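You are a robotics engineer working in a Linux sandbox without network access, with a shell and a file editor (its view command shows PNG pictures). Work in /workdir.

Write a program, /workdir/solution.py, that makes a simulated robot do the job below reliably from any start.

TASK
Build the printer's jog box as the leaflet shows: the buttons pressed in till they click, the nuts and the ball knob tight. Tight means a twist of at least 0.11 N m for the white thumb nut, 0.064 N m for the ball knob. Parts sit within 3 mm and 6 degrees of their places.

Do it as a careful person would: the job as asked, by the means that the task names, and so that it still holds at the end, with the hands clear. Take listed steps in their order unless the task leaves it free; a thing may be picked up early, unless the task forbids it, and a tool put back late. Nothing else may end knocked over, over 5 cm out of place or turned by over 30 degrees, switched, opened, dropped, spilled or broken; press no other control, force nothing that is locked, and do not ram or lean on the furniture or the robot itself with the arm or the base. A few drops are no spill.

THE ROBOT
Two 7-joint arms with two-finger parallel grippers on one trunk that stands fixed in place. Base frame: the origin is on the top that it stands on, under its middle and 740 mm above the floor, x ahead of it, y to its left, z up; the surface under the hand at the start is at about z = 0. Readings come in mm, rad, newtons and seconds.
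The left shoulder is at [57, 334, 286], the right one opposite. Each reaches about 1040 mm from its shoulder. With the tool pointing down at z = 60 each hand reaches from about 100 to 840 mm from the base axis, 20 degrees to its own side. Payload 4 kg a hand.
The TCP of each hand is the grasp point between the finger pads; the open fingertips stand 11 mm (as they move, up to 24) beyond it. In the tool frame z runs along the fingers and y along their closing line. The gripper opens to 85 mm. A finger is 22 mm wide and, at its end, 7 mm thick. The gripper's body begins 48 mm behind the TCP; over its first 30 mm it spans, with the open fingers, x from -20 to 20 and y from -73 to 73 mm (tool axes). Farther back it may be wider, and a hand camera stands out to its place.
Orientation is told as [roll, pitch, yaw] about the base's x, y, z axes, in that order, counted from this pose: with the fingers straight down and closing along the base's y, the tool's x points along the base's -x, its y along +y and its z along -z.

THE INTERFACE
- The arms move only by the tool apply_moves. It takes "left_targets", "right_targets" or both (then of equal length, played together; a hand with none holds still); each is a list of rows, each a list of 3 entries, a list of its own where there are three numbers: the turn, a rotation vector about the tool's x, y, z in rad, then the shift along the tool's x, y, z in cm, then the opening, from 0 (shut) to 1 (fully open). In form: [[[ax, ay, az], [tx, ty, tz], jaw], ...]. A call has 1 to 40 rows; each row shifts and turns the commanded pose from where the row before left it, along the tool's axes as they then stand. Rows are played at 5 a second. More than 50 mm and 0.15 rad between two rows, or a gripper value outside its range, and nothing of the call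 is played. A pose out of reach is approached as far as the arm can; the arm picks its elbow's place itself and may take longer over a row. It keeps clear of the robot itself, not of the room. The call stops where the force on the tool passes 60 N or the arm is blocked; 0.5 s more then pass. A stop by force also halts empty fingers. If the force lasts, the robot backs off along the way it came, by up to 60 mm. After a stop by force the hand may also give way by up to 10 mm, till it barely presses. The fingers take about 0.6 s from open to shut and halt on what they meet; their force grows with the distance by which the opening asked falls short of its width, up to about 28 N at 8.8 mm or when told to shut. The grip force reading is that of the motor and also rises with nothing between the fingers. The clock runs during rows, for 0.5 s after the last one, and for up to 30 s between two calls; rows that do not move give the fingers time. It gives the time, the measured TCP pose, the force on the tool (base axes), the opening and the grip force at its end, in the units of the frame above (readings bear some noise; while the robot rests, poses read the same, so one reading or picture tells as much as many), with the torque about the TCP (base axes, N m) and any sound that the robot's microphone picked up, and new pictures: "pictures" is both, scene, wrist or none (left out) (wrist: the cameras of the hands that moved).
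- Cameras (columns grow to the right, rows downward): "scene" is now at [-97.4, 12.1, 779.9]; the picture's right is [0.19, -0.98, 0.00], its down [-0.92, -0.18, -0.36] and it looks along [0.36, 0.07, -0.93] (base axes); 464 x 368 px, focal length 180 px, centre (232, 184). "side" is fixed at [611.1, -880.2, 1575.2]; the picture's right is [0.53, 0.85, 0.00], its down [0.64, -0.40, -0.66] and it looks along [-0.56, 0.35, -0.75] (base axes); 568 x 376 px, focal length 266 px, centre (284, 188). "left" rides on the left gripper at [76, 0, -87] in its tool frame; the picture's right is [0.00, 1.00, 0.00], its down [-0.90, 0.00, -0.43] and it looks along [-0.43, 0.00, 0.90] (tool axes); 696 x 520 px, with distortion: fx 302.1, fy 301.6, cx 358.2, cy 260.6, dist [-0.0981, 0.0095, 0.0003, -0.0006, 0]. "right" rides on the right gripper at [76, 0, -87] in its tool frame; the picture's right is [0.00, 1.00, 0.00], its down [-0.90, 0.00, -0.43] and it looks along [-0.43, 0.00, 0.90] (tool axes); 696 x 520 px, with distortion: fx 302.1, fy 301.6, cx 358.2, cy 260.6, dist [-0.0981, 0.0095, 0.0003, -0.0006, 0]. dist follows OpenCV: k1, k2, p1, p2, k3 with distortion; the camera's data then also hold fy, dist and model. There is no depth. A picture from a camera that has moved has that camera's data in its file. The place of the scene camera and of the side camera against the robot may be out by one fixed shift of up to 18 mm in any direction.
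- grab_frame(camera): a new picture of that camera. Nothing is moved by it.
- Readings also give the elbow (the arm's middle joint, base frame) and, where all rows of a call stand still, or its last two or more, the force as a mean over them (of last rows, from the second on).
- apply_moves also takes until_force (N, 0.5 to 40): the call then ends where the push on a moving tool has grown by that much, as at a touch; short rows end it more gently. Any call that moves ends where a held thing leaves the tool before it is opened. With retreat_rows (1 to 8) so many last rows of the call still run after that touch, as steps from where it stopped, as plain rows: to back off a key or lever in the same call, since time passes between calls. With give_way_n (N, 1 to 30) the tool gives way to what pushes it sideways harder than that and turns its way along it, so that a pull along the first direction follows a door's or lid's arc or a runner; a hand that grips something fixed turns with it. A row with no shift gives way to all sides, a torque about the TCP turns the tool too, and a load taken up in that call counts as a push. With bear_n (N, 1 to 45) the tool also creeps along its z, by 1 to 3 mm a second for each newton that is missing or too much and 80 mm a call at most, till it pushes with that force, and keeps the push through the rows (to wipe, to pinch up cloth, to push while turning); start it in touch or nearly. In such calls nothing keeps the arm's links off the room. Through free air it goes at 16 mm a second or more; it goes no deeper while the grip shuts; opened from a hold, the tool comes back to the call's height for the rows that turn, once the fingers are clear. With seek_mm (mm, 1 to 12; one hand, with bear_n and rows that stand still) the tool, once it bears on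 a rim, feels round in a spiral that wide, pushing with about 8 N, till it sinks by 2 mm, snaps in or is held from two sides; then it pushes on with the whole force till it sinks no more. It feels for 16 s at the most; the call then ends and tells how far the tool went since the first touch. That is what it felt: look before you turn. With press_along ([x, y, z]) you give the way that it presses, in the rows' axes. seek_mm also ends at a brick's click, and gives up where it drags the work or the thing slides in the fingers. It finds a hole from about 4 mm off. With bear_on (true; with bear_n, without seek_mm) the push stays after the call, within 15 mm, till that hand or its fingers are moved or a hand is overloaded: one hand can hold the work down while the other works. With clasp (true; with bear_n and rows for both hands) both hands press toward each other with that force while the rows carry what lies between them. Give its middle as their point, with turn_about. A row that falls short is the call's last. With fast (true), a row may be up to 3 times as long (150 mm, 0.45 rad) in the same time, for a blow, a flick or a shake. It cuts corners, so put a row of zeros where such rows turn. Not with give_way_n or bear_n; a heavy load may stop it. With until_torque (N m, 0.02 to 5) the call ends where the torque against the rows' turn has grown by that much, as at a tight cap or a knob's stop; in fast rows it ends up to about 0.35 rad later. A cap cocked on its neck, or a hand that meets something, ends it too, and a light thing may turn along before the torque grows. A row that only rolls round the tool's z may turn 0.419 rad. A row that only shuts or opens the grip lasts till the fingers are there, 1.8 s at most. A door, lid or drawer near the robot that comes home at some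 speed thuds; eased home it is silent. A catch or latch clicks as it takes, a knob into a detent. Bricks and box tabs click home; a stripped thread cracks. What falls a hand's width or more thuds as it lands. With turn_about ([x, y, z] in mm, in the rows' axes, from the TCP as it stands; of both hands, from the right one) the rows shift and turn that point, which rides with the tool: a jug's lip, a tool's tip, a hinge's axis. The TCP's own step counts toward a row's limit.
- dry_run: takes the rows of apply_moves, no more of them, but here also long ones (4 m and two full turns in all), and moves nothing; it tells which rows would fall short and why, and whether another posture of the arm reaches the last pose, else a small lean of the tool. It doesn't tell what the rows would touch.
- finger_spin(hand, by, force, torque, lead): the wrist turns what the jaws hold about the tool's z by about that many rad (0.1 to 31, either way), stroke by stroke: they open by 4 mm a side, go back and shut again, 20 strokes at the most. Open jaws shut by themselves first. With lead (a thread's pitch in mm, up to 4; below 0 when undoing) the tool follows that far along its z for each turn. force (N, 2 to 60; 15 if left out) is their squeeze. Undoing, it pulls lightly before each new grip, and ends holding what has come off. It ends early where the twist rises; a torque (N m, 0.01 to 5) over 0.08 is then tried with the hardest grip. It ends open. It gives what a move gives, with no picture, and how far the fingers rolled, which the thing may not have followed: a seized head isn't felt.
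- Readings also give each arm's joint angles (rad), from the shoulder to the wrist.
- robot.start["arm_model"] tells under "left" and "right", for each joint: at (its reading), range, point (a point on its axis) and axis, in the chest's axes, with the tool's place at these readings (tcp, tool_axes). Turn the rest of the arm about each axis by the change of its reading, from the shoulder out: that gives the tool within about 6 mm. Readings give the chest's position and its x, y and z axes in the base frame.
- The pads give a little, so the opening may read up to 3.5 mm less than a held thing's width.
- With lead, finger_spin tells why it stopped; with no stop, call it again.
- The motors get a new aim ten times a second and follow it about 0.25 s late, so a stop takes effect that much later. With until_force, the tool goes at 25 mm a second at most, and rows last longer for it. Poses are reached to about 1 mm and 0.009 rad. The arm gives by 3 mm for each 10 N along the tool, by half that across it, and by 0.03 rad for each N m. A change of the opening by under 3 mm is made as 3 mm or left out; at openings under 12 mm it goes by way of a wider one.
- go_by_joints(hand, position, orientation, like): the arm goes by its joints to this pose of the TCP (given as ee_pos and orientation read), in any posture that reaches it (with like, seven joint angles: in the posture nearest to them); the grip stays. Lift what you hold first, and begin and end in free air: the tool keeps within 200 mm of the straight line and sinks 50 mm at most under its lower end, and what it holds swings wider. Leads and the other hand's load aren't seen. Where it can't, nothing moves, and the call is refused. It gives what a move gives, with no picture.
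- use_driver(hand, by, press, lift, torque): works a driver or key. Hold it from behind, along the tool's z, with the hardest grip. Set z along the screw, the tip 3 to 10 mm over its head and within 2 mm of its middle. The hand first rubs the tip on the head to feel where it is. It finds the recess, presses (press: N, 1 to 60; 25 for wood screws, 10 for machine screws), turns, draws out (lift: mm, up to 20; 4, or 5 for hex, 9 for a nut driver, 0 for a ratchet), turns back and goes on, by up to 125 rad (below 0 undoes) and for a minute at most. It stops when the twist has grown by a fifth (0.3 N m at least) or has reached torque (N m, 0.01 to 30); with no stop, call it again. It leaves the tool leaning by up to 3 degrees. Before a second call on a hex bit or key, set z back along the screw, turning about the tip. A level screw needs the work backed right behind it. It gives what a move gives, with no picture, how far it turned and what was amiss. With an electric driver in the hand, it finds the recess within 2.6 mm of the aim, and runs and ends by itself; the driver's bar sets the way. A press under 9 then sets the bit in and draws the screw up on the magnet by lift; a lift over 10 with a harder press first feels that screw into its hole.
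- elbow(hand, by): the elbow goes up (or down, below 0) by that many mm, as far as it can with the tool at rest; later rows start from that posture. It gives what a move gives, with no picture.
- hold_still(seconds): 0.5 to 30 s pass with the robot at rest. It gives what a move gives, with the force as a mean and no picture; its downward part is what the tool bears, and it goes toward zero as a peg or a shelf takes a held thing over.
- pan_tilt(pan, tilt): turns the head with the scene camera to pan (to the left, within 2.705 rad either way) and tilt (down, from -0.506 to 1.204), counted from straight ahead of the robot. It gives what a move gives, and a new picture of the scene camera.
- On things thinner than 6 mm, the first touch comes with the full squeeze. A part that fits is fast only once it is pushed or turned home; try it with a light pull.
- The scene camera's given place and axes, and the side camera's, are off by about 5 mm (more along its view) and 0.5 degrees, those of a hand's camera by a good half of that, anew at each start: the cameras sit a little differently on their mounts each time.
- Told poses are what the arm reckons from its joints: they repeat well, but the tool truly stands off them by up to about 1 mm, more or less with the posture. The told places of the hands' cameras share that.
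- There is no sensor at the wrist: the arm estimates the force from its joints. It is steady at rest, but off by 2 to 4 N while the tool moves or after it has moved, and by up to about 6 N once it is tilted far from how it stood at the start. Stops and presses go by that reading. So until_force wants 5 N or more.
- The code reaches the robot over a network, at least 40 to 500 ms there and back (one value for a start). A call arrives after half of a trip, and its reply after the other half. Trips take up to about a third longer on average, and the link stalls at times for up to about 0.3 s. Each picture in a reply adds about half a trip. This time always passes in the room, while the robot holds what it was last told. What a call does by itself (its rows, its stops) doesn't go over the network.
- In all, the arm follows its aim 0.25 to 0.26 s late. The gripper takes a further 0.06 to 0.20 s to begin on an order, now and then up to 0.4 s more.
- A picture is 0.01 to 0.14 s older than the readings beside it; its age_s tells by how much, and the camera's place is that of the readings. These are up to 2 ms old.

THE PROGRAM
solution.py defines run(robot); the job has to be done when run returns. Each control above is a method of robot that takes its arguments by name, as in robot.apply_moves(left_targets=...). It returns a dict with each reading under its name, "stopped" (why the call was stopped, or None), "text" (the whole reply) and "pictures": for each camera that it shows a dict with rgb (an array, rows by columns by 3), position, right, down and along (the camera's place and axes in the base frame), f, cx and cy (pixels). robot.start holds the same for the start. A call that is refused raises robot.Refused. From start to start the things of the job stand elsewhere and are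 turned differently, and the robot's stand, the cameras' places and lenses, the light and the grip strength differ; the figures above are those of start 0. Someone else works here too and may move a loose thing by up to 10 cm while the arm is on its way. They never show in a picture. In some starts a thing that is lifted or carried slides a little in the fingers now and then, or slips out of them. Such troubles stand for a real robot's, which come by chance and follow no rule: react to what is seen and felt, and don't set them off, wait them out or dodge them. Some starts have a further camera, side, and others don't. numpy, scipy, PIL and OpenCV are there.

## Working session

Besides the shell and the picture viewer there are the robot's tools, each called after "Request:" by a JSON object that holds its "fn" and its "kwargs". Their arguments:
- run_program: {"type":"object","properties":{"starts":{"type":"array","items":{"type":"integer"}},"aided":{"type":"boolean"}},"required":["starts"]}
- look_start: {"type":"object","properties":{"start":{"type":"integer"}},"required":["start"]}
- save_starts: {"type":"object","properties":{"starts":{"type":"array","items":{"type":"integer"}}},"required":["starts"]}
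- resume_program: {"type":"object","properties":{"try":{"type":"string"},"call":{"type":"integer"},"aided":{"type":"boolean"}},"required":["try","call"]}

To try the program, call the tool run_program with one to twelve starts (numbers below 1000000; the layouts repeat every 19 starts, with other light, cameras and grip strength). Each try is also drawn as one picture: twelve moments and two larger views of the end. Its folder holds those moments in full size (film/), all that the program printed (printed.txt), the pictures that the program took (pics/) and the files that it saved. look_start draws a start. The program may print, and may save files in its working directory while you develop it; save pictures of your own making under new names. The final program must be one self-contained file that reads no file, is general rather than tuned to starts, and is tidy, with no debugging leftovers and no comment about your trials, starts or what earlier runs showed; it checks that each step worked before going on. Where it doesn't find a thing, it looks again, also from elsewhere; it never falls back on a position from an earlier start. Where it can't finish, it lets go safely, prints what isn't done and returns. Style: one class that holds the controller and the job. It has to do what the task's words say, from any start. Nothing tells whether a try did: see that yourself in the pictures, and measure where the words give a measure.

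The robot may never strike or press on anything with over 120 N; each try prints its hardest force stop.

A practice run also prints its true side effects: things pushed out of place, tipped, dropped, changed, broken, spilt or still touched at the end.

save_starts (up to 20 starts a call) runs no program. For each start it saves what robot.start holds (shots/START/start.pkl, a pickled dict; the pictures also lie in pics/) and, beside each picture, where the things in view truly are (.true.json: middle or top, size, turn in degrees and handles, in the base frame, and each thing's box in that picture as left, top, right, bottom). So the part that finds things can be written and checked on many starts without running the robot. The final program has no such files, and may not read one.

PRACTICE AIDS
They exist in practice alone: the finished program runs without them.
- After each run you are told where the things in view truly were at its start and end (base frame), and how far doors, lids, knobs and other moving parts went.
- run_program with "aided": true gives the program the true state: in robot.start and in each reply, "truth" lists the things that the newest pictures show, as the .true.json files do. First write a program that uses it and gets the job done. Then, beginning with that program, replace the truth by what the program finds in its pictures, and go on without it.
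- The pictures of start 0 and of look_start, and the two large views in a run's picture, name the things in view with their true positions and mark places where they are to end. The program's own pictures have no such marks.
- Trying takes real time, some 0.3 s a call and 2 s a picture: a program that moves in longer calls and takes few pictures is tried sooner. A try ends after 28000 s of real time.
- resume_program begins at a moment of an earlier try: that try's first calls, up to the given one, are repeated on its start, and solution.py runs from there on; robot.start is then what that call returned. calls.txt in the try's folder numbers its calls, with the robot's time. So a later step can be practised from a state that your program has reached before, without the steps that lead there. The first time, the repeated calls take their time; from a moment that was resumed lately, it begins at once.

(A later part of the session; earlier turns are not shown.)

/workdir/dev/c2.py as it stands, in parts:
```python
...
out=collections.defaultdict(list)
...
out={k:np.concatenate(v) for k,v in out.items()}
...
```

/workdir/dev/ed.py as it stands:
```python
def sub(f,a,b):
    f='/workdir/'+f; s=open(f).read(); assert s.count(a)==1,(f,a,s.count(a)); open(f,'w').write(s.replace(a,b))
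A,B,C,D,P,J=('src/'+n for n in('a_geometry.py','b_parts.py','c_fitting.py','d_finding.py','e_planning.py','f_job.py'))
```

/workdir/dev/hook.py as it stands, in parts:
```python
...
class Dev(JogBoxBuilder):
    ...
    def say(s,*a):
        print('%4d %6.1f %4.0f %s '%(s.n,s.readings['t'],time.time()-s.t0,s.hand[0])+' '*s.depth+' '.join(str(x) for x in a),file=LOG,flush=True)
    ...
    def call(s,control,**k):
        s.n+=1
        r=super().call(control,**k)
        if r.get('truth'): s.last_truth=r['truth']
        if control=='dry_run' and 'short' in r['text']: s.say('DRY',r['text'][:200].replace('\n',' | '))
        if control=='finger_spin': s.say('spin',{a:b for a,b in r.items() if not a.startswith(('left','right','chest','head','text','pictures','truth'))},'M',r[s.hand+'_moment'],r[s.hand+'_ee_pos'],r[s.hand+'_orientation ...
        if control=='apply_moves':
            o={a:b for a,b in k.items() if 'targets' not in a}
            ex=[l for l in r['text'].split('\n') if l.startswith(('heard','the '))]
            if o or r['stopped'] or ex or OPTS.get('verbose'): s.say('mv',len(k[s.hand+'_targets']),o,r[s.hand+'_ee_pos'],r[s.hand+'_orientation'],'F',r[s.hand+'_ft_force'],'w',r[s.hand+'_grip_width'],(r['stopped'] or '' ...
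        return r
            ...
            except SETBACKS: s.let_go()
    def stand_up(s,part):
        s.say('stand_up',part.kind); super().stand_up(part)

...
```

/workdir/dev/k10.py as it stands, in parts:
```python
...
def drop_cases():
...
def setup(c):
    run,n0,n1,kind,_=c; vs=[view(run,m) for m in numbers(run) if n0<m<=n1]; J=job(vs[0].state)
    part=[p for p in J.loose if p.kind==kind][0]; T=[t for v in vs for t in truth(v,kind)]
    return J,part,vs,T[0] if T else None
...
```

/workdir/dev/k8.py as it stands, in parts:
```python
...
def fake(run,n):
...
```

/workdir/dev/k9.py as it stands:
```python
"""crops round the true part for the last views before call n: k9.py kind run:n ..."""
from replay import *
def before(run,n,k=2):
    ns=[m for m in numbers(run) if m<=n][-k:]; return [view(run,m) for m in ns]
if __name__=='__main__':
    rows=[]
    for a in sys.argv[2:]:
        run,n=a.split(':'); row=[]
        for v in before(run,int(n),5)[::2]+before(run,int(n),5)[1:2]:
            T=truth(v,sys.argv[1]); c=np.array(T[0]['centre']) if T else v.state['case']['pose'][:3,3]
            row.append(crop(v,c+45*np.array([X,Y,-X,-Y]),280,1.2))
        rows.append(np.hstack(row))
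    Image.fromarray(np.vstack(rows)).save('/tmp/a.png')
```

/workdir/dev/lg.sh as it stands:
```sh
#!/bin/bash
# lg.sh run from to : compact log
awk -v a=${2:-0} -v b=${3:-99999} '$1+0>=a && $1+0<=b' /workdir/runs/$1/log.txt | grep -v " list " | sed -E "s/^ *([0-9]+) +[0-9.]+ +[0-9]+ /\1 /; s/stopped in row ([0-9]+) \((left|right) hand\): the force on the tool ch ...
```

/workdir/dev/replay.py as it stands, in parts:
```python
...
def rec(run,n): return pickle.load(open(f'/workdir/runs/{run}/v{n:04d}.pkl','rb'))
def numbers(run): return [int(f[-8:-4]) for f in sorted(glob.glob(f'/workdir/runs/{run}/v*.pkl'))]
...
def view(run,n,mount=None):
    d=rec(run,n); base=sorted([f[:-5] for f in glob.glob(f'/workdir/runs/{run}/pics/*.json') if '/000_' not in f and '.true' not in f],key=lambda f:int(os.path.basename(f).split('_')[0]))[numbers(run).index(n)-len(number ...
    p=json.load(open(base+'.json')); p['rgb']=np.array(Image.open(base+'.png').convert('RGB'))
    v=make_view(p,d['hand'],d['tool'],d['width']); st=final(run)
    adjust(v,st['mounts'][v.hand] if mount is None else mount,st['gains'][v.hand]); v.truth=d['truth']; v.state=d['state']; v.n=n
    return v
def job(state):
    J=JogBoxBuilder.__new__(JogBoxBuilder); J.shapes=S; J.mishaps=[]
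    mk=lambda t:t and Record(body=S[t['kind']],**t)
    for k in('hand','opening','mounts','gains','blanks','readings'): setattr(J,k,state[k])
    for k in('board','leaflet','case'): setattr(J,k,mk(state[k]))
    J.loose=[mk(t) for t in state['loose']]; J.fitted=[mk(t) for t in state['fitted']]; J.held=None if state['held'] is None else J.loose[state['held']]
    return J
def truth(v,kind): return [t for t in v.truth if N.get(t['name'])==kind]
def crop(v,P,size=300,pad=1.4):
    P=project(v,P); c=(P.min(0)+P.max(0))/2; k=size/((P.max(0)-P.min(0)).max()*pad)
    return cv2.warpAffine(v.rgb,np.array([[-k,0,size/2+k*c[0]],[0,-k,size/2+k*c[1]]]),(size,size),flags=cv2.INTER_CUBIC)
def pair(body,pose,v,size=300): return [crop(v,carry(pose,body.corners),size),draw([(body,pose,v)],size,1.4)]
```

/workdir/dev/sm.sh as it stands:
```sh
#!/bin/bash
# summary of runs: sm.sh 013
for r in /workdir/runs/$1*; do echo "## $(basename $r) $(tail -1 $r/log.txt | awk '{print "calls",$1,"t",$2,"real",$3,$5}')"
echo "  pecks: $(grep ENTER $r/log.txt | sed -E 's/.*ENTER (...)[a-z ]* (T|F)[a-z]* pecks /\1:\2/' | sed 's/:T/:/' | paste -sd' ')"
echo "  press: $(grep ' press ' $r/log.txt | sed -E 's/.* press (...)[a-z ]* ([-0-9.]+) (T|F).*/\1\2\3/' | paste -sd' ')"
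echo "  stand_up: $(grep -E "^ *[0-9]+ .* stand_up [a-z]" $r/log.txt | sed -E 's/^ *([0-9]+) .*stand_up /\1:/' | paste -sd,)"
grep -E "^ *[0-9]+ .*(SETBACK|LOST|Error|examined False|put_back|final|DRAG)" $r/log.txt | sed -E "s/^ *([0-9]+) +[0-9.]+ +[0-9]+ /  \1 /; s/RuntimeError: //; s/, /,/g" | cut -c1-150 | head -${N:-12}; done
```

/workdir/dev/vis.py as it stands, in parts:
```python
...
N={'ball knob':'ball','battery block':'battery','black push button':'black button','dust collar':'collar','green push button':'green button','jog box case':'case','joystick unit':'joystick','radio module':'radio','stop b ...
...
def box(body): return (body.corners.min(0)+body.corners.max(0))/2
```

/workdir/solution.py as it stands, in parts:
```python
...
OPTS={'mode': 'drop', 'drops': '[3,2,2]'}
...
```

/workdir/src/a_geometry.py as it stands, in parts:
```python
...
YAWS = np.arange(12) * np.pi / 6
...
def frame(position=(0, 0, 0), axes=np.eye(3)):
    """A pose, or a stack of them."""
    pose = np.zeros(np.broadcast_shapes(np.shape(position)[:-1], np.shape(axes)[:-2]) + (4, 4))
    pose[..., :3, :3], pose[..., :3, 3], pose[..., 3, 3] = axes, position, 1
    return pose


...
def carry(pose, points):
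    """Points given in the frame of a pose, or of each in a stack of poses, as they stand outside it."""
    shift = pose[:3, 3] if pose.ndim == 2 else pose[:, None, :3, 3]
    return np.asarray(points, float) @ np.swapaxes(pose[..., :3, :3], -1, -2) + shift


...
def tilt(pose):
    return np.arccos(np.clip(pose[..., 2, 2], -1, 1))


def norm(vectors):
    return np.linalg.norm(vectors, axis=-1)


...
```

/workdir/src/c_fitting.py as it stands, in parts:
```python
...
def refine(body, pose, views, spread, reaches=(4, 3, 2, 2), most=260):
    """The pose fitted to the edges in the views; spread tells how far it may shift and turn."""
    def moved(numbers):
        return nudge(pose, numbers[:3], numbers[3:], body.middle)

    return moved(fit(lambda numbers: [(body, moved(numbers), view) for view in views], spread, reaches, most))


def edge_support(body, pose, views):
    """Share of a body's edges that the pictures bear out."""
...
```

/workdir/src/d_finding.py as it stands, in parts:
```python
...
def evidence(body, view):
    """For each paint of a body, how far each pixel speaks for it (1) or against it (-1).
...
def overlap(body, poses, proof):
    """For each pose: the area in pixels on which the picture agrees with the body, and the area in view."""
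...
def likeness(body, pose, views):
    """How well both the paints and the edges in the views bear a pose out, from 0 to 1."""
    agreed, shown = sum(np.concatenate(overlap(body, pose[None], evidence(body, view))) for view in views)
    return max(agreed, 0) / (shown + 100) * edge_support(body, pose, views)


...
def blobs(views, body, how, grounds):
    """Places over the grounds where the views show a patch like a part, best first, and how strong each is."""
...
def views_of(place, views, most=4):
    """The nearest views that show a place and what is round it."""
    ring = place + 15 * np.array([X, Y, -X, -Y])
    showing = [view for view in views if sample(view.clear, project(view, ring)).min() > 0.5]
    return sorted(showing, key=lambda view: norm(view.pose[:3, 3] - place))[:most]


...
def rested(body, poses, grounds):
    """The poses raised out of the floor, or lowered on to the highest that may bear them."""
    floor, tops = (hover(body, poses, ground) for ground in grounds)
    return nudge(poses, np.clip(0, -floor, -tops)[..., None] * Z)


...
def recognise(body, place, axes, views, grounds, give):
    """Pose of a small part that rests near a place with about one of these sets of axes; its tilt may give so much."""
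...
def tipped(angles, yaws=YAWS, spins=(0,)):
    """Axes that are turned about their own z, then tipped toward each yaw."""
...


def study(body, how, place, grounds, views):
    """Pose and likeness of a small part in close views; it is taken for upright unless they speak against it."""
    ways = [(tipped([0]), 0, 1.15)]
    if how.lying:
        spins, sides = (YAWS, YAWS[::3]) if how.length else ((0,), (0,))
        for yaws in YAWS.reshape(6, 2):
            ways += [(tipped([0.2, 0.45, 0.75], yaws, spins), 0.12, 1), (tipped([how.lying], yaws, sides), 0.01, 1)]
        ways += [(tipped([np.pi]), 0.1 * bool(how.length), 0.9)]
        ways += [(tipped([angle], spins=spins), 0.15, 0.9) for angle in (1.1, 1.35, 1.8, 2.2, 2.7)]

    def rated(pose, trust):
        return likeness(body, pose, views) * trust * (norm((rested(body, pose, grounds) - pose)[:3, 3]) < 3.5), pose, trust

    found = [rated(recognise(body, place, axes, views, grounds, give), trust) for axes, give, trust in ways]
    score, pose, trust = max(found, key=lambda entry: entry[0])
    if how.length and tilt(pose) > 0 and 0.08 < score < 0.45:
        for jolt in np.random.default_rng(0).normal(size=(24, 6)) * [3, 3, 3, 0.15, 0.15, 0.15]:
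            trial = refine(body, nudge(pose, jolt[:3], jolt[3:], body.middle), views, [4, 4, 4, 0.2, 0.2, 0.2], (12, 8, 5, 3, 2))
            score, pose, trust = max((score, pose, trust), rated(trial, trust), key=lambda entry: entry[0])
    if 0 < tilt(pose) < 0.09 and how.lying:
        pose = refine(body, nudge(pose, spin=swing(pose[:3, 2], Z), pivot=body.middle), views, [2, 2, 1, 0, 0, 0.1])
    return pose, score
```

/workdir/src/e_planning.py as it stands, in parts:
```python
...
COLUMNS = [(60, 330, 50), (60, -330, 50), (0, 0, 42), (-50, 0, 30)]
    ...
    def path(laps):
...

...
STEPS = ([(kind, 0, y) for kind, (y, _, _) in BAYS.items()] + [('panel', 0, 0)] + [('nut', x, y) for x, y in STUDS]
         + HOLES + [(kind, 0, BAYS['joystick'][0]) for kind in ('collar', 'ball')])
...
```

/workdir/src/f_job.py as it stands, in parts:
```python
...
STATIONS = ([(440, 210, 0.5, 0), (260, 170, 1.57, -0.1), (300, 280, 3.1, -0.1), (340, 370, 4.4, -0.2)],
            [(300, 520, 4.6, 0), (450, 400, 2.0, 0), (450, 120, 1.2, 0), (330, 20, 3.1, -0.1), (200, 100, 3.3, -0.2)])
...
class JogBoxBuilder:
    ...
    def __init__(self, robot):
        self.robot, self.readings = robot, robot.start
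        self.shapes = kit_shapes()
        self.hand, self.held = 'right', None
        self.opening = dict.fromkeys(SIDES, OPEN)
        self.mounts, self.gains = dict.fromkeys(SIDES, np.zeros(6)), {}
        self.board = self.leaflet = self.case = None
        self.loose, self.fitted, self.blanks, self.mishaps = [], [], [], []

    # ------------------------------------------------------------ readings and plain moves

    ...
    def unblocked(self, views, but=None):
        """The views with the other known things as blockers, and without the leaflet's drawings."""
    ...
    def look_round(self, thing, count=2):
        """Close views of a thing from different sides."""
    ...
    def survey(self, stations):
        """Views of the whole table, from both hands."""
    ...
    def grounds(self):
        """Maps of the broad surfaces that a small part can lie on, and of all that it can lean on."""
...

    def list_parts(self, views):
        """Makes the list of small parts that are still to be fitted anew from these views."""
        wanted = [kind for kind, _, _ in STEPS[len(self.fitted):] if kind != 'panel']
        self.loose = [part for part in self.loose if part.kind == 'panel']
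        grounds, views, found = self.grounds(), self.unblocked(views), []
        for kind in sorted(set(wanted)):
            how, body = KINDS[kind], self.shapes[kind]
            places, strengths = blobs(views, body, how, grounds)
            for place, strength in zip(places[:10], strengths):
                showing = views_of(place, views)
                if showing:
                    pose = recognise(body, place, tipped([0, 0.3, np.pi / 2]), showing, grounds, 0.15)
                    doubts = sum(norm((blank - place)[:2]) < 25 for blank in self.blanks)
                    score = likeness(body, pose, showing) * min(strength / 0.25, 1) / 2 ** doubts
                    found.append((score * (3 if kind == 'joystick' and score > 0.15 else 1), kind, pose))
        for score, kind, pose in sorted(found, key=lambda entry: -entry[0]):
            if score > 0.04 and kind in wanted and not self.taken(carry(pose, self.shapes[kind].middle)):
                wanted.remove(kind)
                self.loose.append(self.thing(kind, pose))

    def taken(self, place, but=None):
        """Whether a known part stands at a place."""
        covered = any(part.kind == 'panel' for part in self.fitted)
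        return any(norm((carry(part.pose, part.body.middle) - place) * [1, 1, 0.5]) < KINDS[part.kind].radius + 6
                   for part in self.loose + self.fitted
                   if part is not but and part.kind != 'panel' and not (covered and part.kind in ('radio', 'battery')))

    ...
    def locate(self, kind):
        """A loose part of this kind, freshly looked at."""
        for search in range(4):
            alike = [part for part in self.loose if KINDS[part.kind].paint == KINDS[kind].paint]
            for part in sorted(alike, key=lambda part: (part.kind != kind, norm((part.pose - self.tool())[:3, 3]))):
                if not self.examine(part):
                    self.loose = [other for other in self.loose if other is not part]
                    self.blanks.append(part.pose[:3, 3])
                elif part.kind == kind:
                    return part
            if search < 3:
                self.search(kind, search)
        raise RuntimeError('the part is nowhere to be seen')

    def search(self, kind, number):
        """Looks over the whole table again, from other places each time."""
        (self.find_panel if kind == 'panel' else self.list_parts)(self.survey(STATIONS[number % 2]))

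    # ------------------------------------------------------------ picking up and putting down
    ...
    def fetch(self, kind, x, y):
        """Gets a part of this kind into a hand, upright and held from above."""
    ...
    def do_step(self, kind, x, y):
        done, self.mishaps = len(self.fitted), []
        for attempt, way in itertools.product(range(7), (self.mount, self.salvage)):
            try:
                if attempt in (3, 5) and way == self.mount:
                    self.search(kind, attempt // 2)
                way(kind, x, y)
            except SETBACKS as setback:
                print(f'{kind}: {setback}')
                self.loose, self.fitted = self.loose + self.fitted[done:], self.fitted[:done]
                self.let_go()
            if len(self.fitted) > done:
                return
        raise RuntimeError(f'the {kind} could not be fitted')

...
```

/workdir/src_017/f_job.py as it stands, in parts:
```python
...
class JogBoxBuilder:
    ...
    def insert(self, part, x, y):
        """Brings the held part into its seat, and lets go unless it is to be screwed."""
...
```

```bash
cd /workdir/dev; python - <<'E'
from ed import *
sub(J,'''        """Whether a known part stands at a place."""
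        covered = any(part.kind == 'panel' for part in self.fitted)
        return any(''','''        """Whether the robot itself or a known part stands at a place."""
        if any(norm(place[:2] - (x, y)) < radius for x, y, radius in COLUMNS):
            return True
        covered = any(part.kind == 'panel' for part in self.fitted)
        return any(''')
sub(J,'''            places, strengths = blobs(views, body, how, grounds)
            for place, strength in zip(places[:10], strengths):
                showing = views_of(place, views)
                if showing:
                    pose = recognise(body, place, tipped([0, 0.3, np.pi / 2]), showing, grounds, 0.15)
''','''            axes = tipped([0, 0.3, np.pi / 2], spins=(0, np.pi / 2)[:1 + (kind in ('radio', 'battery'))])
            places, strengths = blobs(views, body, how, grounds)
            for place, strength in zip(places[:12], strengths):
                showing = views_of(place, views)
                if showing and not self.taken(place):
                    pose = recognise(body, place, axes, showing, grounds, 0.15)
''')
sub(J,'''        for search in range(4):
            alike''','''        while True:
            alike''')
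sub(J,'''            if search < 3:
                self.search(kind, search)
        raise RuntimeError('the part is nowhere to be seen')

    def search(self, kind, number):
        """Looks over the whole table again, from other places each time."""
        (self.find_panel if kind == 'panel' else self.list_parts)(self.survey(STATIONS[number % 2]))
''','''            self.search(kind)

    def search(self, kind):
        """Looks over the whole table and into the case again, from other places each time."""
        if self.searches == 5:
            raise RuntimeError('the part is nowhere to be seen')
        stations, self.searches = STATIONS[self.searches % 2], self.searches + 1
        views = self.look_round(self.case) + self.survey(stations)
        (self.find_panel if kind == 'panel' else self.list_parts)(views)
''')
sub(J,"self.search(kind, attempt // 2)","self.search(kind)")
sub(J,"done, self.mishaps = len(self.fitted), []","done, self.mishaps, self.searches = len(self.fitted), [], 0")
sub(J,"        self.loose, self.fitted, self.blanks, self.mishaps = [], [], [], []\n","        self.loose, self.fitted, self.blanks, self.mishaps = [], [], [], []\n        self.searches = 0\n")
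h=open('hook.py').read()
h=h.replace("        s.n+=1\n        r=super().call(control,**k)","        s.n+=1\n        if s.readings['t']>OPTS.get('cap',2700): raise TimeoutError('cap')\n        r=super().call(control,**k)")
h=h.replace("    def stand_up(s,part):","    def search(s,kind):\n        s.say('SEARCH',kind,s.searches); super().search(kind)\n    def stand_up(s,part):")
open('hook.py','w').write(h)
E
sed -i 's/(SETBACK|LOST|/(SETBACK|SEARCH|LOST|/' sm.sh
cat replay.py; ls ../runs
```

```text
from vis import *
import json
from PIL import Image
S=kit_shapes()
def rec(run,n): return pickle.load(open(f'/workdir/runs/{run}/v{n:04d}.pkl','rb'))
def numbers(run): return [int(f[-8:-4]) for f in sorted(glob.glob(f'/workdir/runs/{run}/v*.pkl'))]
def final(run): return rec(run,numbers(run)[-1])['state']
def view(run,n,mount=None):
    d=rec(run,n); base=sorted([f[:-5] for f in glob.glob(f'/workdir/runs/{run}/pics/*.json') if '/000_' not in f and '.true' not in f],key=lambda f:int(os.path.basename(f).split('_')[0]))[numbers(run).index(n)-len(numbers(run))]
    p=json.load(open(base+'.json')); p['rgb']=np.array(Image.open(base+'.png').convert('RGB'))
    v=make_view(p,d['hand'],d['tool'],d['width']); st=final(run)
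    adjust(v,st['mounts'][v.hand] if mount is None else mount,st['gains'][v.hand]); v.truth=d['truth']; v.state=d['state']; v.n=n
    return v
def job(state):
    J=JogBoxBuilder.__new__(JogBoxBuilder); J.shapes=S; J.mishaps=[]
    mk=lambda t:t and Record(body=S[t['kind']],**t)
    for k in('hand','opening','mounts','gains','blanks','readings'): setattr(J,k,state[k])
    for k in('board','leaflet','case'): setattr(J,k,mk(state[k]))
    J.loose=[mk(t) for t in state['loose']]; J.fitted=[mk(t) for t in state['fitted']]; J.held=None if state['held'] is None else J.loose[state['held']]
    return J
def truth(v,kind): return [t for t in v.truth if N.get(t['name'])==kind]
def crop(v,P,size=300,pad=1.4):
    P=project(v,P); c=(P.min(0)+P.max(0))/2; k=size/((P.max(0)-P.min(0)).max()*pad)
    return cv2.warpAffine(v.rgb,np.array([[-k,0,size/2+k*c[0]],[0,-k,size/2+k*c[1]]]),(size,size),flags=cv2.INTER_CUBIC)
def pair(body,pose,v,size=300): return [crop(v,carry(pose,body.corners),size),draw([(body,pose,v)],size,1.4)]
002_start0
003_start0
004_start0
005_start0
006_start0
007_start1
007_start2
007_start3
007_start4
007_start5
007_start6
007_start7
007_start8
008_start12
008_start3
008_start6
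008_start7
010_start0
010_start15
010_start17
010_start2
012_start15
013_start22
013_start26
013_start31
013_start37
014_start0
014_start15
014_start2
015_start0
015_start2
016_start41
016_start45
016_start50
016_start52
017_start39
017_start42
017_start44
017_start47
017_start49
017_start51
017_start54
017_start56
018_start0
018_start39
018_start42
018_start5
018_start56
018_start8
```

```bash
cd /workdir; grep -E " list (joystick|collar)" runs/018_start56/log.txt | cut -c1-170 | head -12; W=190 dev/lg.sh 018_start56 1700 1860 | grep -v " mv " | head -40; cat dev/k11.py
```

```text
  54   78.7  138 l  list joystick [49.7, 232.7, 38.5] tilt 0 yaw 161.4 low -0.6 | TRUE d[-0.3, -0.3, -0.5] tilt 0 yaw 72.0 z[0.0, 78.0]
  54   78.7  138 l  list collar [431.4, -293.6, 13.6] tilt 3 yaw 58.5 low 6.9 | TRUE d[0.4, -0.6, -0.4] tilt 0 yaw 102.0 z[8.0, 20.0]
 146  274.7  460 r  list joystick [49.5, 232.6, 38.7] tilt 1 yaw 72.2 low -0.6 | TRUE d[-0.5, -0.4, -0.3] tilt 0 yaw 72.0 z[0.0, 78.0]
 146  274.7  460 r  list collar [431.6, -293.5, 13.8] tilt 8 yaw 0.5 low 5.8 | TRUE d[0.6, -0.5, -0.2] tilt 0 yaw 102.0 z[8.0, 20.0]
 200  389.1  631 l  list joystick [53.3, 229.7, 42.0] tilt 5 yaw 69.5 low 0.6 | TRUE d[3.3, -3.3, 3.0] tilt 0 yaw 72.0 z[0.0, 78.0]
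 200  389.1  631 l  list collar [431.4, -293.3, 14.7] tilt 4 yaw 80.0 low 7.6
 247  507.8  814 r  list joystick [51.6, 232.7, 39.8] tilt 2 yaw -16.9 low -0.3 | TRUE d[1.6, -0.3, 0.8] tilt 0 yaw 72.0 z[0.0, 78.0]
 247  507.8  814 r  list collar [431.4, -293.6, 13.1] tilt 3 yaw 123.8 low 6.2 | TRUE d[0.4, -0.6, -0.9] tilt 0 yaw 102.0 z[8.0, 20.0]
 301  625.3 1019 l  list joystick [50.1, 232.4, 39.5] tilt 1 yaw -17.1 low 0.2 | TRUE d[0.1, -0.6, 0.5] tilt 0 yaw 72.0 z[0.0, 78.0]
 301  625.3 1019 l  list collar [431.5, -293.6, 13.4] tilt 6 yaw 1.3 low 5.7 | TRUE d[0.5, -0.6, -0.6] tilt 0 yaw 102.0 z[8.0, 20.0]
 355  733.2 1192 r  list joystick [51.7, 231.7, 39.8] tilt 3 yaw -108.8 low -0.1 | TRUE d[1.7, -1.3, 0.8] tilt 0 yaw 72.0 z[0.0, 78.0]
 355  733.2 1192 r  list collar [431.6, -293.3, 15.1] tilt 4 yaw 92.0 low 8.1
1700 r grasped battery [290.5,43.7,28.8] tilt 13 yaw 1.8 | TRUE d[0.5,15.7,8.8] tilt 180 yaw 1.0 z[12.0,29.0] w 0.0
1700 r SETBACK RuntimeError: the fingers did not close on the part
1702 r salvage?
1705 r case [289.87,39.54,7.76] moved [0.03,-9.44]  1.7 | TRUE d[0.9,2.5,0.5] tilt 0 yaw 1.0 z[8.0,65.0] sup 0.29
1710 r press battery -0.6 False
1715 r press battery -0.5 False
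1723 l examined True joystick [49.8,233.0,39.3] tilt 0 yaw 73.4 | TRUE d[-0.2,0.0,0.3] tilt 0 yaw 72.0 z[0.0,78.0] like 0.41
1723 l stand_up joystick
1728 r grasp lean 10 rel 10 w 42 open 56
1734 r settle 5 [[0.29,-0.79,0.31]]
1737 r grasped joystick [50.2,232.9,39.3] tilt 0 yaw 72.5 | TRUE d[1.2,0.9,-21.7] tilt 0 yaw 72.0 z[22.0,100.0] w 42.0
1748 r examined True joystick [329.9,-151.6,47.0] tilt 0 yaw -90.2 | TRUE d[-0.1,-0.6,-0.0] tilt 0 yaw -1.0 z[8.0,86.0] like 0.38
1751 r grasp lean 0 rel 0 w 42 open 56
1755 r settle 3 [[0.26,0.11,0.28]]
1758 r grasped joystick [329.7,-151.6,47.0] tilt 0 yaw -90.3 | TRUE d[-0.3,-0.6,-23.0] tilt 0 yaw -1.0 z[31.0,109.0] w 42.0
1760 r SETBACK RuntimeError: the part slipped out of the fingers
1768 r examined True joystick [333.9,-153.0,47.2] tilt 0 yaw 83.3 | TRUE d[-0.1,-1.0,0.2] tilt 0 yaw -7.0 z[8.0,86.0] like 0.38
1771 r grasp lean 0 rel 0 w 42 open 56
1773 r settle 1 [[-0.26,0.05,-0.22]]
1776 r grasped joystick [334.0,-153.0,47.2] tilt 0 yaw 83.5 | TRUE d[1.0,-1.0,-22.8] tilt 0 yaw -7.0 z[31.0,109.0] w 42.0
1779 r DROPPED joystick at [4.5,-66.3]
1794 r examined False collar [274.8,-1.8,34.7] tilt 0 yaw 63.7 like 0.19
1809 r examined True black button [224.2,-293.0,23.0] tilt 0 yaw 123.9 | TRUE d[0.2,-1.0,1.0] tilt 0 yaw -44.0 z[8.0,37.0] like 0.40
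1815 r examined True collar [430.9,-293.6,14.1] tilt 0 yaw 156.5 | TRUE d[-0.1,-0.6,0.1] tilt 0 yaw 102.0 z[8.0,20.0] like 0.55
1821 r examined True black button [296.4,-334.8,14.5] tilt 0 yaw 110.5 | TRUE d[0.4,-0.8,0.5] tilt 0 yaw -31.0 z[0.0,29.0] like 0.46
"""offline examine() on the drop cases"""
from k10 import *
from multiprocessing import Pool
def one(c):
    J,part,vs,t=setup(c); t0=time.time()
    if not t: return ''
    q=list(vs); used=[]
    def lr(p,count=2):
        r=q[:count] or vs[:count]; del q[:count]; used.append(len(r)); return r
    if '-v' in sys.argv:
        import vis; s0=vis.study
        def st(b,h,pl,g,v):
            r=s0(b,h,pl,g,v); print('   ',h.paint,h.width,np.round(pl),'->',(carry(r[0],box(b))-t['centre']).round(),round(np.degrees(tilt(r[0]))),round(r[1],2),'edge %.2f'%edge_support(b,r[0],v),flush=True); return r
        vis.study=st
    J.look_round=lr; part.pose=dropped(part.body,part.pose,J.grounds()[0]); e=carry(part.pose,part.body.middle); tc=np.array(t['centre'])
    ok=J.examine(part); tl=np.degrees(tilt(part.pose)); d=carry(part.pose,box(part.body))-tc
    tt=min(t['tilt'],180-t['tilt']) if c[3]=='battery' else t['tilt']; tl2=min(tl,180-tl) if c[3]=='battery' else tl
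    return '%-3s %4d %-8s %s off %3.0f rel %-16s d %-14s tilt %3.0f/%3d like %.2f %s %.0fs %s'%(c[0][9:],c[2],part.kind,'T' if ok else 'F',norm((e-tc)[:2]),(tc-J.case.pose[:3,3]).round().astype(int),d.round().astype(int),tl,t['tilt'],likeness(part.body,part.pose,part.views) if ok else 0,used,time.time()-t0,'<<<' if not ok or norm(d)>4 or abs(tt-tl2)>7 else '')
if __name__=='__main__':
    cs=[c for c in drop_cases() if c[3]!='collar' and (not sys.argv[1:] or '%s:%d'%(c[0][9:],c[2]) in sys.argv or c[3] in sys.argv)]
    for l in Pool(2).imap(one,cs): print(l,flush=True)
```

```bash
cd /workdir/dev; cat > k12.py <<'E'
"""offline list_parts on recorded survey: k12.py run n_end count"""
from replay import *
run=sys.argv[1]
def one(n):
    ns=[m for m in numbers(run) if m<=n]
    vs=[]
    for m in ns[::-1]:
        r=rec(run,m)
        if abs(r['tool'][2,3]-250)>3: break
        vs.append(view(run,m))
    J=job(vs[0].state); T=sum((v.truth for v in vs),[]); t0=time.time(); J.blanks=[]
    J.list_parts(vs); out=[f'{n} {len(vs)} views {time.time()-t0:.0f}s']
    for t in J.loose:
        c=carry(t.pose,box(t.body)); TT=[x for x in T if N.get(x['name'])==t.kind]
        if not TT: out.append(f'   {t.kind} no truth {c.round()}'); continue
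        x=min(TT,key=lambda x:norm(c[:2]-x['centre'][:2])); d=c-x['centre']
        if norm(d[:2])>4 or t.kind=='joystick': out.append(f"   {t.kind} {c.round()} {np.round(d,1)} tilt {np.degrees(tilt(t.pose)):.0f}/{x['tilt']}")
    return '\n'.join(out)
from multiprocessing import Pool
for o in Pool(2).map(one,map(int,sys.argv[2:])): print(o)
E
grep -E " list joystick" ../runs/018_start56/log.txt | awk '$1>1790{print $1}' | head -4 | paste -sd' '; python k12.py 018_start56 $(grep -E " list joystick" ../runs/018_start56/log.txt | awk '$1>1790{print $1}' | head -4); python k11.py 56:1785 -v 2>&1 | tail -20; python - <<'E'
from k10 import *
print([c for c in drop_cases() if '56' in c[0]])
E
```

```text
1847 1914 1975 2055
1847 8 views 18s
   joystick [267.  -3.  60.] [23.5 -7.8  7. ] tilt 16/70
1914 10 views 21s
   joystick [294.  -4.  39.] [ 50.3  -9.4 -13.9] tilt 88/70
1975 8 views 18s
   joystick [270.  -3.  62.] [26.4 -8.4  9.1] tilt 21/70
2055 8 views 17s
   joystick [271.   2.  62.] [26.5 -3.5  9.2] tilt 26/70
Still running in the background as job /tmp/bash_jobs.1000/7f8a4350218d (pid 8323).
```

```bash
cd /workdir/dev; cat /tmp/bash_jobs.1000/7f8a4350218d/stdout | tail -5; ps aux | grep python | head; kill -- -$(cat /tmp/bash_jobs.1000/7f8a4350218d/pid); cat k10.py
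```

```text
   joystick [294.  -4.  39.] [ 50.3  -9.4 -13.9] tilt 88/70
1975 8 views 18s
   joystick [270.  -3.  62.] [26.4 -8.4  9.1] tilt 21/70
2055 8 views 17s
   joystick [271.   2.  62.] [26.5 -3.5  9.2] tilt 26/70
agent     8373  0.0  0.0   4320  2676 ?        S    11:35   0:00 grep python
"""dropped-part cases: list of (run, n, kind) from the examine after each drop or slip"""
from k9 import *
import re
def drop_cases():
    out=[]
    for run in sorted(os.path.basename(p) for p in glob.glob('/workdir/runs/01[3789]_*')+glob.glob('/workdir/runs/02*')):
        kind=None
        for l in open(f'/workdir/runs/{run}/log.txt'):
            m=re.match(r'\s*(\d+) .*(DROPPED|SETBACK.*slipped)',l)
            if m: n0=int(m[1]); kind=1
            m=re.match(r'\s*(\d+) .* examined (\w+) ([a-z ]+) \[',l)
            if m and kind: out.append((run,n0,int(m[1]),m[3],m[2])); kind=None
    return out
def setup(c):
    run,n0,n1,kind,_=c; vs=[view(run,m) for m in numbers(run) if n0<m<=n1]; J=job(vs[0].state)
    part=[p for p in J.loose if p.kind==kind][0]; T=[t for v in vs for t in truth(v,kind)]
    return J,part,vs,T[0] if T else None
if __name__=='__main__':
  for c in drop_cases():
    J,part,vs,t=setup(c)
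    if not t: print(c,'no truth'); continue
    G=J.grounds(); V=J.unblocked(vs[:2],but=part); how=KINDS[part.kind]; tc=np.array(t['centre'])
    pose,sc=study(part.body,how,tc+[2,-2,0],G,V)
    pl,st=blobs(V,how.paint,how.radius,G[0]+min(part.body.middle[2]+3,25)); d=norm((pl-tc)[:,:2]); i=d.argmin() if len(d) else None
    print(c[0][4:],c[2],c[3],c[4],'rel',(tc-J.case.pose[:3,3]).round(),'tilt',t['tilt'],'| study d',(carry(pose,part.body.middle)-tc).round(),'tilt %.0f sc %.2f'%(np.degrees(tilt(pose)),sc),'| blob',i,i is not None and (d[i].round(),st[i].round(2)),flush=True)
```

```bash
cd /workdir/dev; cat > k13.py <<'E'
from k11 import *
import sys
c=(sys.argv[1],int(sys.argv[2]),int(sys.argv[3]),sys.argv[4],'')
print(one(c))
E
timeout 200 python k13.py 018_start56 1779 1794 joystick -v; python - <<'E'
from replay import *
print([n for n in numbers('018_start56') if 1775<n<1800])
vs=[view('018_start56',n) for n in numbers('018_start56') if 1779<n<=1794]
t=[t for v in vs for t in truth(v,'joystick')][0]; print(t)
c=np.array(t['centre']); P=c+np.array(list(itertools.product((-45,45),repeat=3)))
im=np.concatenate([crop(v,P,300,1.0) for v in vs],1); Image.fromarray(im).save('/tmp/a.png')
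E
```

```text
    black 28 [270.  -6.  49.] -> [ 32.  -5. -15.] 180 0.18 edge 0.22
    black 32 [270.  -6.  49.] -> [ 32.  -6. -19.] 0 0.23 edge 0.23
    black 42 [270.  -6.  49.] -> [ 14.  11. -11.] 92 0.19 edge 0.24
    black 28 [348. -69.  32.] -> [104. -71. -29.] 66 0.0 edge 0.11
    black 32 [348. -69.  32.] -> [106. -71. -20.] 90 0.01 edge 0.22
    black 42 [348. -69.  32.] -> [ 98. -72.  -3.] 0 0.0 edge 0.12
    black 28 [276.  -1.  33.] -> [ 36.  -9. -25.] 0 0.15 edge 0.15
    black 32 [276.  -1.  33.] -> [ 34.  -8. -26.] 17 0.19 edge 0.22
    black 42 [276.  -1.  33.] -> [ 10.   6. -20.] 101 0.11 edge 0.21
    black 28 [ 243. -102.   16.] -> [  3. -95. -30.] 62 0.07 edge 0.16
    black 32 [ 243. -102.   16.] -> [  1. -97. -35.] 154 0.11 edge 0.21
    black 42 [ 243. -102.   16.] -> [ 23. -83. -20.] 90 0.01 edge 0.12
    black 28 [327. -78.  16.] -> [ 79. -86. -26.] 0 0.0 edge 0.09
    black 32 [327. -78.  16.] -> [ 78. -84. -35.] 0 0.0 edge 0.08
    black 42 [327. -78.  16.] -> [ 82. -78.  -3.] 0 0.0 edge 0.08
    black 28 [228. 126.  20.] -> [-10. 129. -26.] 0 0.0 edge 0.25
    black 32 [228. 126.  20.] -> [-18. 131. -35.] 0 0.0 edge 0.10
    black 42 [228. 126.  20.] -> [ -9. 147.   1.] 0 0.0 edge 0.08
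56  1794 collar   T off  61 rel [-46 -35  45]    d [ 34  -8 -26]  tilt  17/ 70 like 0.19 [2, 3] 74s <<<
[1782, 1785, 1788, 1791, 1794, 1797]
{'name': 'joystick unit', 'centre': [244.0, 5.0, 53.0], 'size': [42.0, 42.0, 78.0], 'yaw': -99.0, 'tilt': 70, 'foot_top_z': [13.0, 93.0]}
```

View /tmp/a.png

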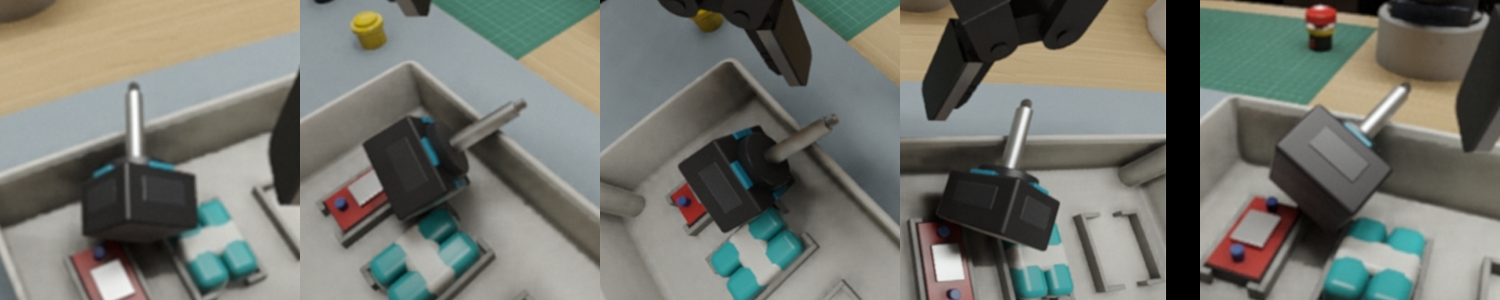

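```bash
cd /workdir/dev; cat > /tmp/t1.py <<'E'
import sys; sys.path.insert(0,'/workdir/dev')
from k10 import *
J,part,vs,t=setup(('018_start56',1779,1794,'joystick',''))
body=part.body; tc=np.array(t['centre']); print(body.middle, box(body))
V=J.unblocked(vs[:2],but=part); G=J.grounds()
best=[]
for yaw in np.radians(np.arange(140,221,20)):
  for spin in (0,.4,.8,1.2):
    ax=Rotation.from_euler('ZYZ',[yaw,np.radians(70),spin]).as_matrix()
    p=frame(tc-ax@box(body),ax)
    p=refine(body,p,V,[2,2,2,.15,.15,.15],(12,8,5,3,2))
    best.append((likeness(body,p,V),edge_support(body,p,V),p))
best.sort(key=lambda e:-e[0])
for l,e,p in best[:4]: print(round(l,2),round(e,2),(carry(p,box(body))-tc).round(1),np.degrees(tilt(p)).round(),'rest',(rested(body,p,G)-p)[2,3].round(1),carry(p,body.middle).round())
p=best[0][2]
im=np.concatenate([np.concatenate(pair(body,p,v),0) for v in vs[:4]],1); Image.fromarray(im).save('/tmp/a.png')
spins=YAWS
for angle in (1.1,1.35):
  for place in ([270,-6,49],carry(p,body.middle)):
    q=recognise(body,np.array(place,float),tipped([angle],spins=spins),V,G,0.15); print(angle,place,(carry(q,box(body))-tc).round(),np.degrees(tilt(q)).round(),likeness(body,q,V))
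proofs=[evidence(body,v) for v in V]
for z in (p,q): print([overlap(body,z[None],pr) for pr in proofs])
E
rm -f /tmp/a.png; timeout 300 python /tmp/t1.py
```

```text
[-0.09361477 -0.11458763 20.95412068] [ 0.          0.         39.01495007]
0.45 0.55 [-0.  -0.5 -0.6] 69.0 rest 0.0 [260.  -1.  46.]
0.44 0.53 [ 0.  -0.5 -1.1] 68.0 rest 0.0 [260.  -1.  45.]
0.44 0.54 [ 0.1 -0.4 -1. ] 68.0 rest 0.0 [260.  -1.  45.]
0.36 0.44 [ 0.1 -0.1 -0.8] 71.0 rest 0.0 [260.  -0.  46.]
1.1 [270, -6, 49] [ 45. -11.  -0.] 57.0 0.14478284972557404
1.1 [259.78068255  -1.47681921  46.07173691] [ 9. 13. -7.] 89.0 0.1436455331996258
1.35 [270, -6, 49] [ 49. -12.  -6.] 74.0 0.17037324142942556
1.35 [259.78068255  -1.47681921  46.07173691] [ 13.   9. -15.] 97.0 0.1482955788871207
[(array([2923.5415197]), array([3685.27810346])), (array([4292.88576456]), array([5074.87887973]))]
[(array([3201.59174428]), array([3763.28953999])), (array([3845.38780687]), array([5330.17714569]))]
```

View /tmp/a.png

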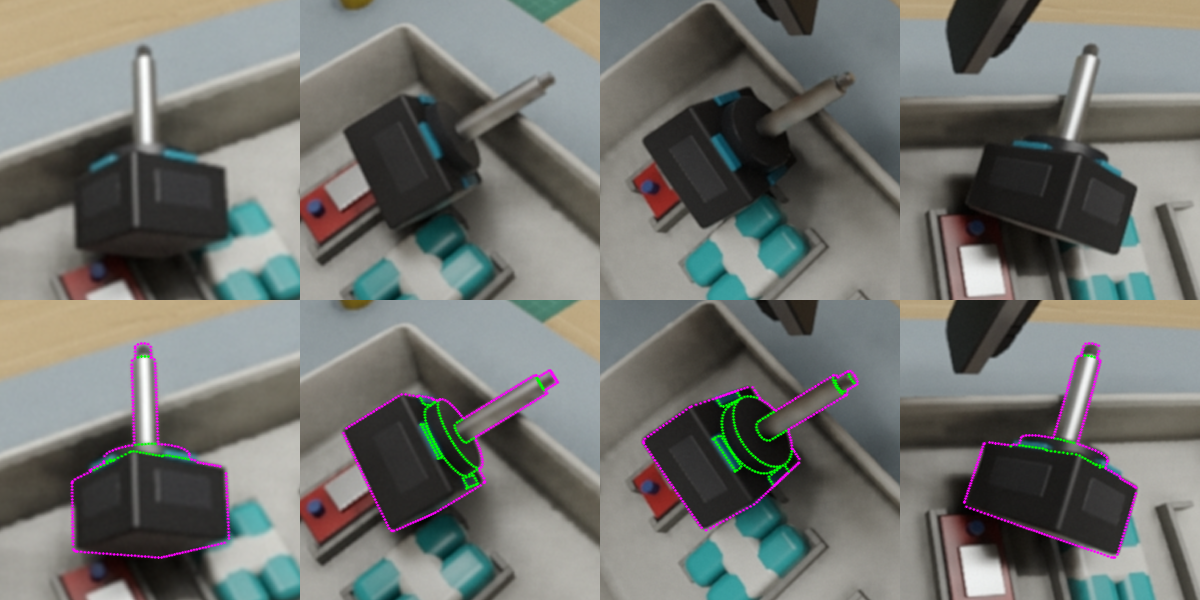

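```bash
cd /workdir/dev; python - <<'E'
from ed import *
sub(D,'''            ways += [(tipped([0.2, 0.45, 0.75], yaws, spins), 0.12, 1), (tipped([how.lying], yaws, sides), 0.01, 1)]
''','''            ways += [(tipped([0.2, 0.45, 0.75], yaws, spins), 0.12, 1), (tipped([how.lying], yaws, sides), 0.01, 1)]
            ways += [(tipped([1.2], yaws, spins), 0.12, 0.9)] * bool(how.length)
''')
E
timeout 300 python k13.py 018_start56 1779 1794 joystick -v
```

```text
    black 28 [270.  -6.  49.] -> [ 32.  -5. -15.] 180 0.18 edge 0.22
    black 32 [270.  -6.  49.] -> [ 32.  -6. -19.] 0 0.23 edge 0.23
    black 42 [270.  -6.  49.] -> [-0. -1. -1.] 70 0.4 edge 0.56
    black 28 [260.  -2.  46.] -> [ 33. -10. -25.] 84 0.14 edge 0.17
    black 32 [260.  -2.  46.] -> [ 31.  -9. -28.] 24 0.19 edge 0.22
    black 42 [260.  -2.  46.] -> [-0. -1.  0.] 70 0.31 edge 0.55
56  1794 joystick T off  61 rel [-46 -35  45]    d [ 0 -1  0]     tilt  70/ 70 like 0.35 [2, 3] 32s 
```

```bash
cd /workdir/dev; cat k8.py; sed -n 1,60p k5.py
```

```text
"""fake-arm fetch from a recorded state: k8.py run n kind"""
import sys
A=sys.argv[1:]; sys.argv=sys.argv[:1]
from k5 import *
def fake(run,n):
    J=Fake(0,np.random.default_rng(0)); R=job(rec(run,n)['state'])
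    for k in('board','leaflet','case','loose','fitted'): setattr(J,k,getattr(R,k))
    mv=J.move
    def move(goal,stride=20,**o):
        if o.get('until_force')==25: J.log.append('DRAG tip%s lean%d by%s'%(carry(J.tool(),[fingertip(0)*Z])[0].round(),np.degrees(lean(J.tool())),(goal-J.tool())[:2,3].round()))
        mv(goal,stride,**o)
    J.move=move
    return J
if __name__=='__main__':
    J=fake(A[0],int(A[1])); t0=time.time()
    for p in J.loose:
        if p.kind==A[2]: print(carry(p.pose,p.body.middle).round(),np.degrees(tilt(p.pose)))
    try: J.fetch(*[s for s in STEPS if s[0]==A[2]][0])
    except RuntimeError as e: print('FAIL',e)
    print(J.log,'refused',J.refused,'%.0fs'%(time.time()-t0))
"""offline planning of all layouts with perfect sight and a modelled dry run: k5.py seed [layouts]"""
from replay import *
from multiprocessing import Pool
def things_of(s):
    T={}
    for f in glob.glob(f'/workdir/shots/{s}/pics/*.true.json'):
        j=json.load(open(f))
        for t in (j if isinstance(j,list) else j.get('things',j)): T[t['name'],tuple(np.round(t['centre']))]=t
    return [t for t in T.values() if t['name'] in N]
FP={}
class Fake(JogBoxBuilder):
    def __init__(s,lay,rng):
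        s.shapes=S; s.hand,s.held='right',None; s.opening=dict.fromkeys(SIDES,OPEN); s.loose,s.fitted,s.blanks,s.mishaps=[],[],[],[]; s.log=[]; s.refused=0
        s.readings={}; s.board=s.leaflet=s.case=None
        for s.hand in SIDES: s.play([frame((330,560*SIDES[s.hand],260),downward(np.pi))])
        T=things_of(lay); c=[t for t in T if N[t['name']]=='case'][0]['centre']
        s.case=s.thing('case',frame((*c[:2],8))); s.board=s.thing('board',frame((*c[:2],0))); s.leaflet=s.thing('leaflet',frame((c[0]+187,c[1],0)))
        s.loose=[s.thing('panel',frame((c[0]+67,c[1]+250,20)))]; g=cv2.dilate(s.grounds()[0],None)
        for t in T:
            k=N[t['name']]
            if k in('case','board','leaflet','panel'): continue
            tl=np.radians(t.get('tilt',0) if t.get('tilt',0)>4 and k!='ball' else 0); a=turn(np.radians(t['yaw']+90)*Z); h=rng.uniform(0,7)
            if 0<tl<1: d=np.array(t['centre'][:2])-c[:2]; d=d*(abs(d)>[125,350]); h=heading(d)+np.pi/2
            a=turn(tl*np.array([np.cos(h),np.sin(h),0]))@a
            s.loose.append(s.thing(k,dropped(S[k],centred(S[k],a,np.array(t['centre'])),g)))
    def reaches(s,poses):
        w=round(s.width())
        if w not in FP: F=finger_solids(w); FP[w]=np.concatenate([scatter(F,400)[0]]+[x.corners for x in F]),hand_probes(w)[:700:3]
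        T=np.array(poses); ok=True
        for pr,rb,rm in zip(FP[w],(57,36),(36,15)):
            p=carry(T,pr)
            ok&=all(norm(p[...,:2]-(60,y)).min()>rb for y in(330,-330)) and (norm(p[...,:2])>rm+17*(p[...,2]<45)).all()
        d=norm(T[:,:3,3]-WRIST*T[:,:3,2]-shoulder(s.hand)); ok&=d.min()>248 and d.max()<730
        s.refused+=not ok
        if ok and (T[:,0,3]-WRIST*T[:,0,2]).max()>s.board.pose[0,3]+345: s.log.append('WALL%d'%((T[:,0,3]-WRIST*T[:,0,2]).max()-s.board.pose[0,3]))
        return ok
    def play(s,poses,**o):
        T=poses[-1]; s.readings=dict(s.readings); s.readings[s.hand+'_ee_pos']=T[:3,3]; s.readings[s.hand+'_orientation']=Rotation.from_matrix(T[:3,:3]@DOWN).as_euler('xyz')
        s.readings[s.hand+'_grip_width']=s.held.width if s.held else s.opening[s.hand]; s.readings[s.hand+'_joint angles']=[0]*6+[posture(s.hand,T)[0]]
    def look(s): return None
    def locate(s,kind):
        p=[p for p in s.loose if p.kind==kind][0]
        if tilt(p.pose)<0.05: p.pose=nudge(p.pose,spin=swing(p.pose[:3,2],Z))
        s.look_round(p); return p
    def grasp(s,part,faces,grip):
        T=part.pose@grip; s.held=part; part.grip=squared(faces,grip); part.width=faces.width; s.opening[s.hand]=0; s.play([nudge(T,15*Z)]); s.log.append('%s%d/w%d'%(s.hand[0],np.degrees(lean(T)),faces.width))
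    def lower(s,d,*a,**k): s.play([nudge(s.tool(),-(d-4)*Z)]); s.held and s.log.append('put(%d,%d)%d'%(*s.held_pose()[:2,3],np.degrees(lean(s.tool()))))
    def sight_part(s,*a): pass
    def sight_case(s,*a): return s.case.pose
    def sight_shaft(s,*a): return 0,60
    def enter(s,part,seat,case): s.play([case@seat@part.grip]); return True
    def fasten(s,part): s.back_off(45)
def one(a):
    seed,lay=a; J=Fake(lay,np.random.default_rng(seed*100+lay)); out=[]
    for kind,x,y in STEPS:
        P=[p for p in J.loose if p.kind==kind]
        if not P: continue
        J.log=[]; J.refused=0; at=P[0].pose[:3,3].round().astype(int); tl=np.degrees(tilt(P[0].pose)); t0=time.time()
        try: J.mount(kind,x,y)
        except RuntimeError as e:
```

```bash
cd /workdir/dev; cat > /tmp/t2.py <<'E'
import sys; sys.path.insert(0,'/workdir/dev'); sys.argv=['x','018_start56','1782','joystick']
from k8 import *
for spin in (0,.2,.4,.6,.785):
    J=fake('018_start56',1782); p=[p for p in J.loose if p.kind=='joystick'][0]
    ax=Rotation.from_euler('ZYZ',[np.radians(160),np.radians(70),spin]).as_matrix()
    p.pose=frame(np.array([244,5,53.])-ax@box(p.body),ax); t0=time.time()
    try: J.fetch(*STEPS[2])
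    except RuntimeError as e: print('FAIL',e)
    print(spin,J.log,'refused',J.refused,'%.0fs'%(time.time()-t0))
E
timeout 400 python /tmp/t2.py
```

```text
0 ['r29/w42', 'put(332,-149)40', 'r0/w42'] refused 0 5s
0.2 ['r31/w42', 'put(332,-149)40', 'r0/w42'] refused 0 5s
0.4 ['r35/w42', 'put(332,-149)40', 'r0/w42'] refused 0 4s
0.6 ['r37/w42', 'put(310,-149)30', 'r0/w42'] refused 0 5s
FAIL the part does not stay upright
0.785 ['DRAG tip[249.   5.  53.] lean0 by[-20.  35.]', 'DRAG tip[245.  45.  52.] lean28 by[ 0. 40.]', 'DRAG tip[245.  75.  52.] lean28 by[ 0. 40.]', 'DRAG tip[238.  70.  57.] lean0 by[  0. -40.]', 'DRAG tip[245.  75.  52.] lean28 by[ 0. 40.]'] refused 0 10s
```

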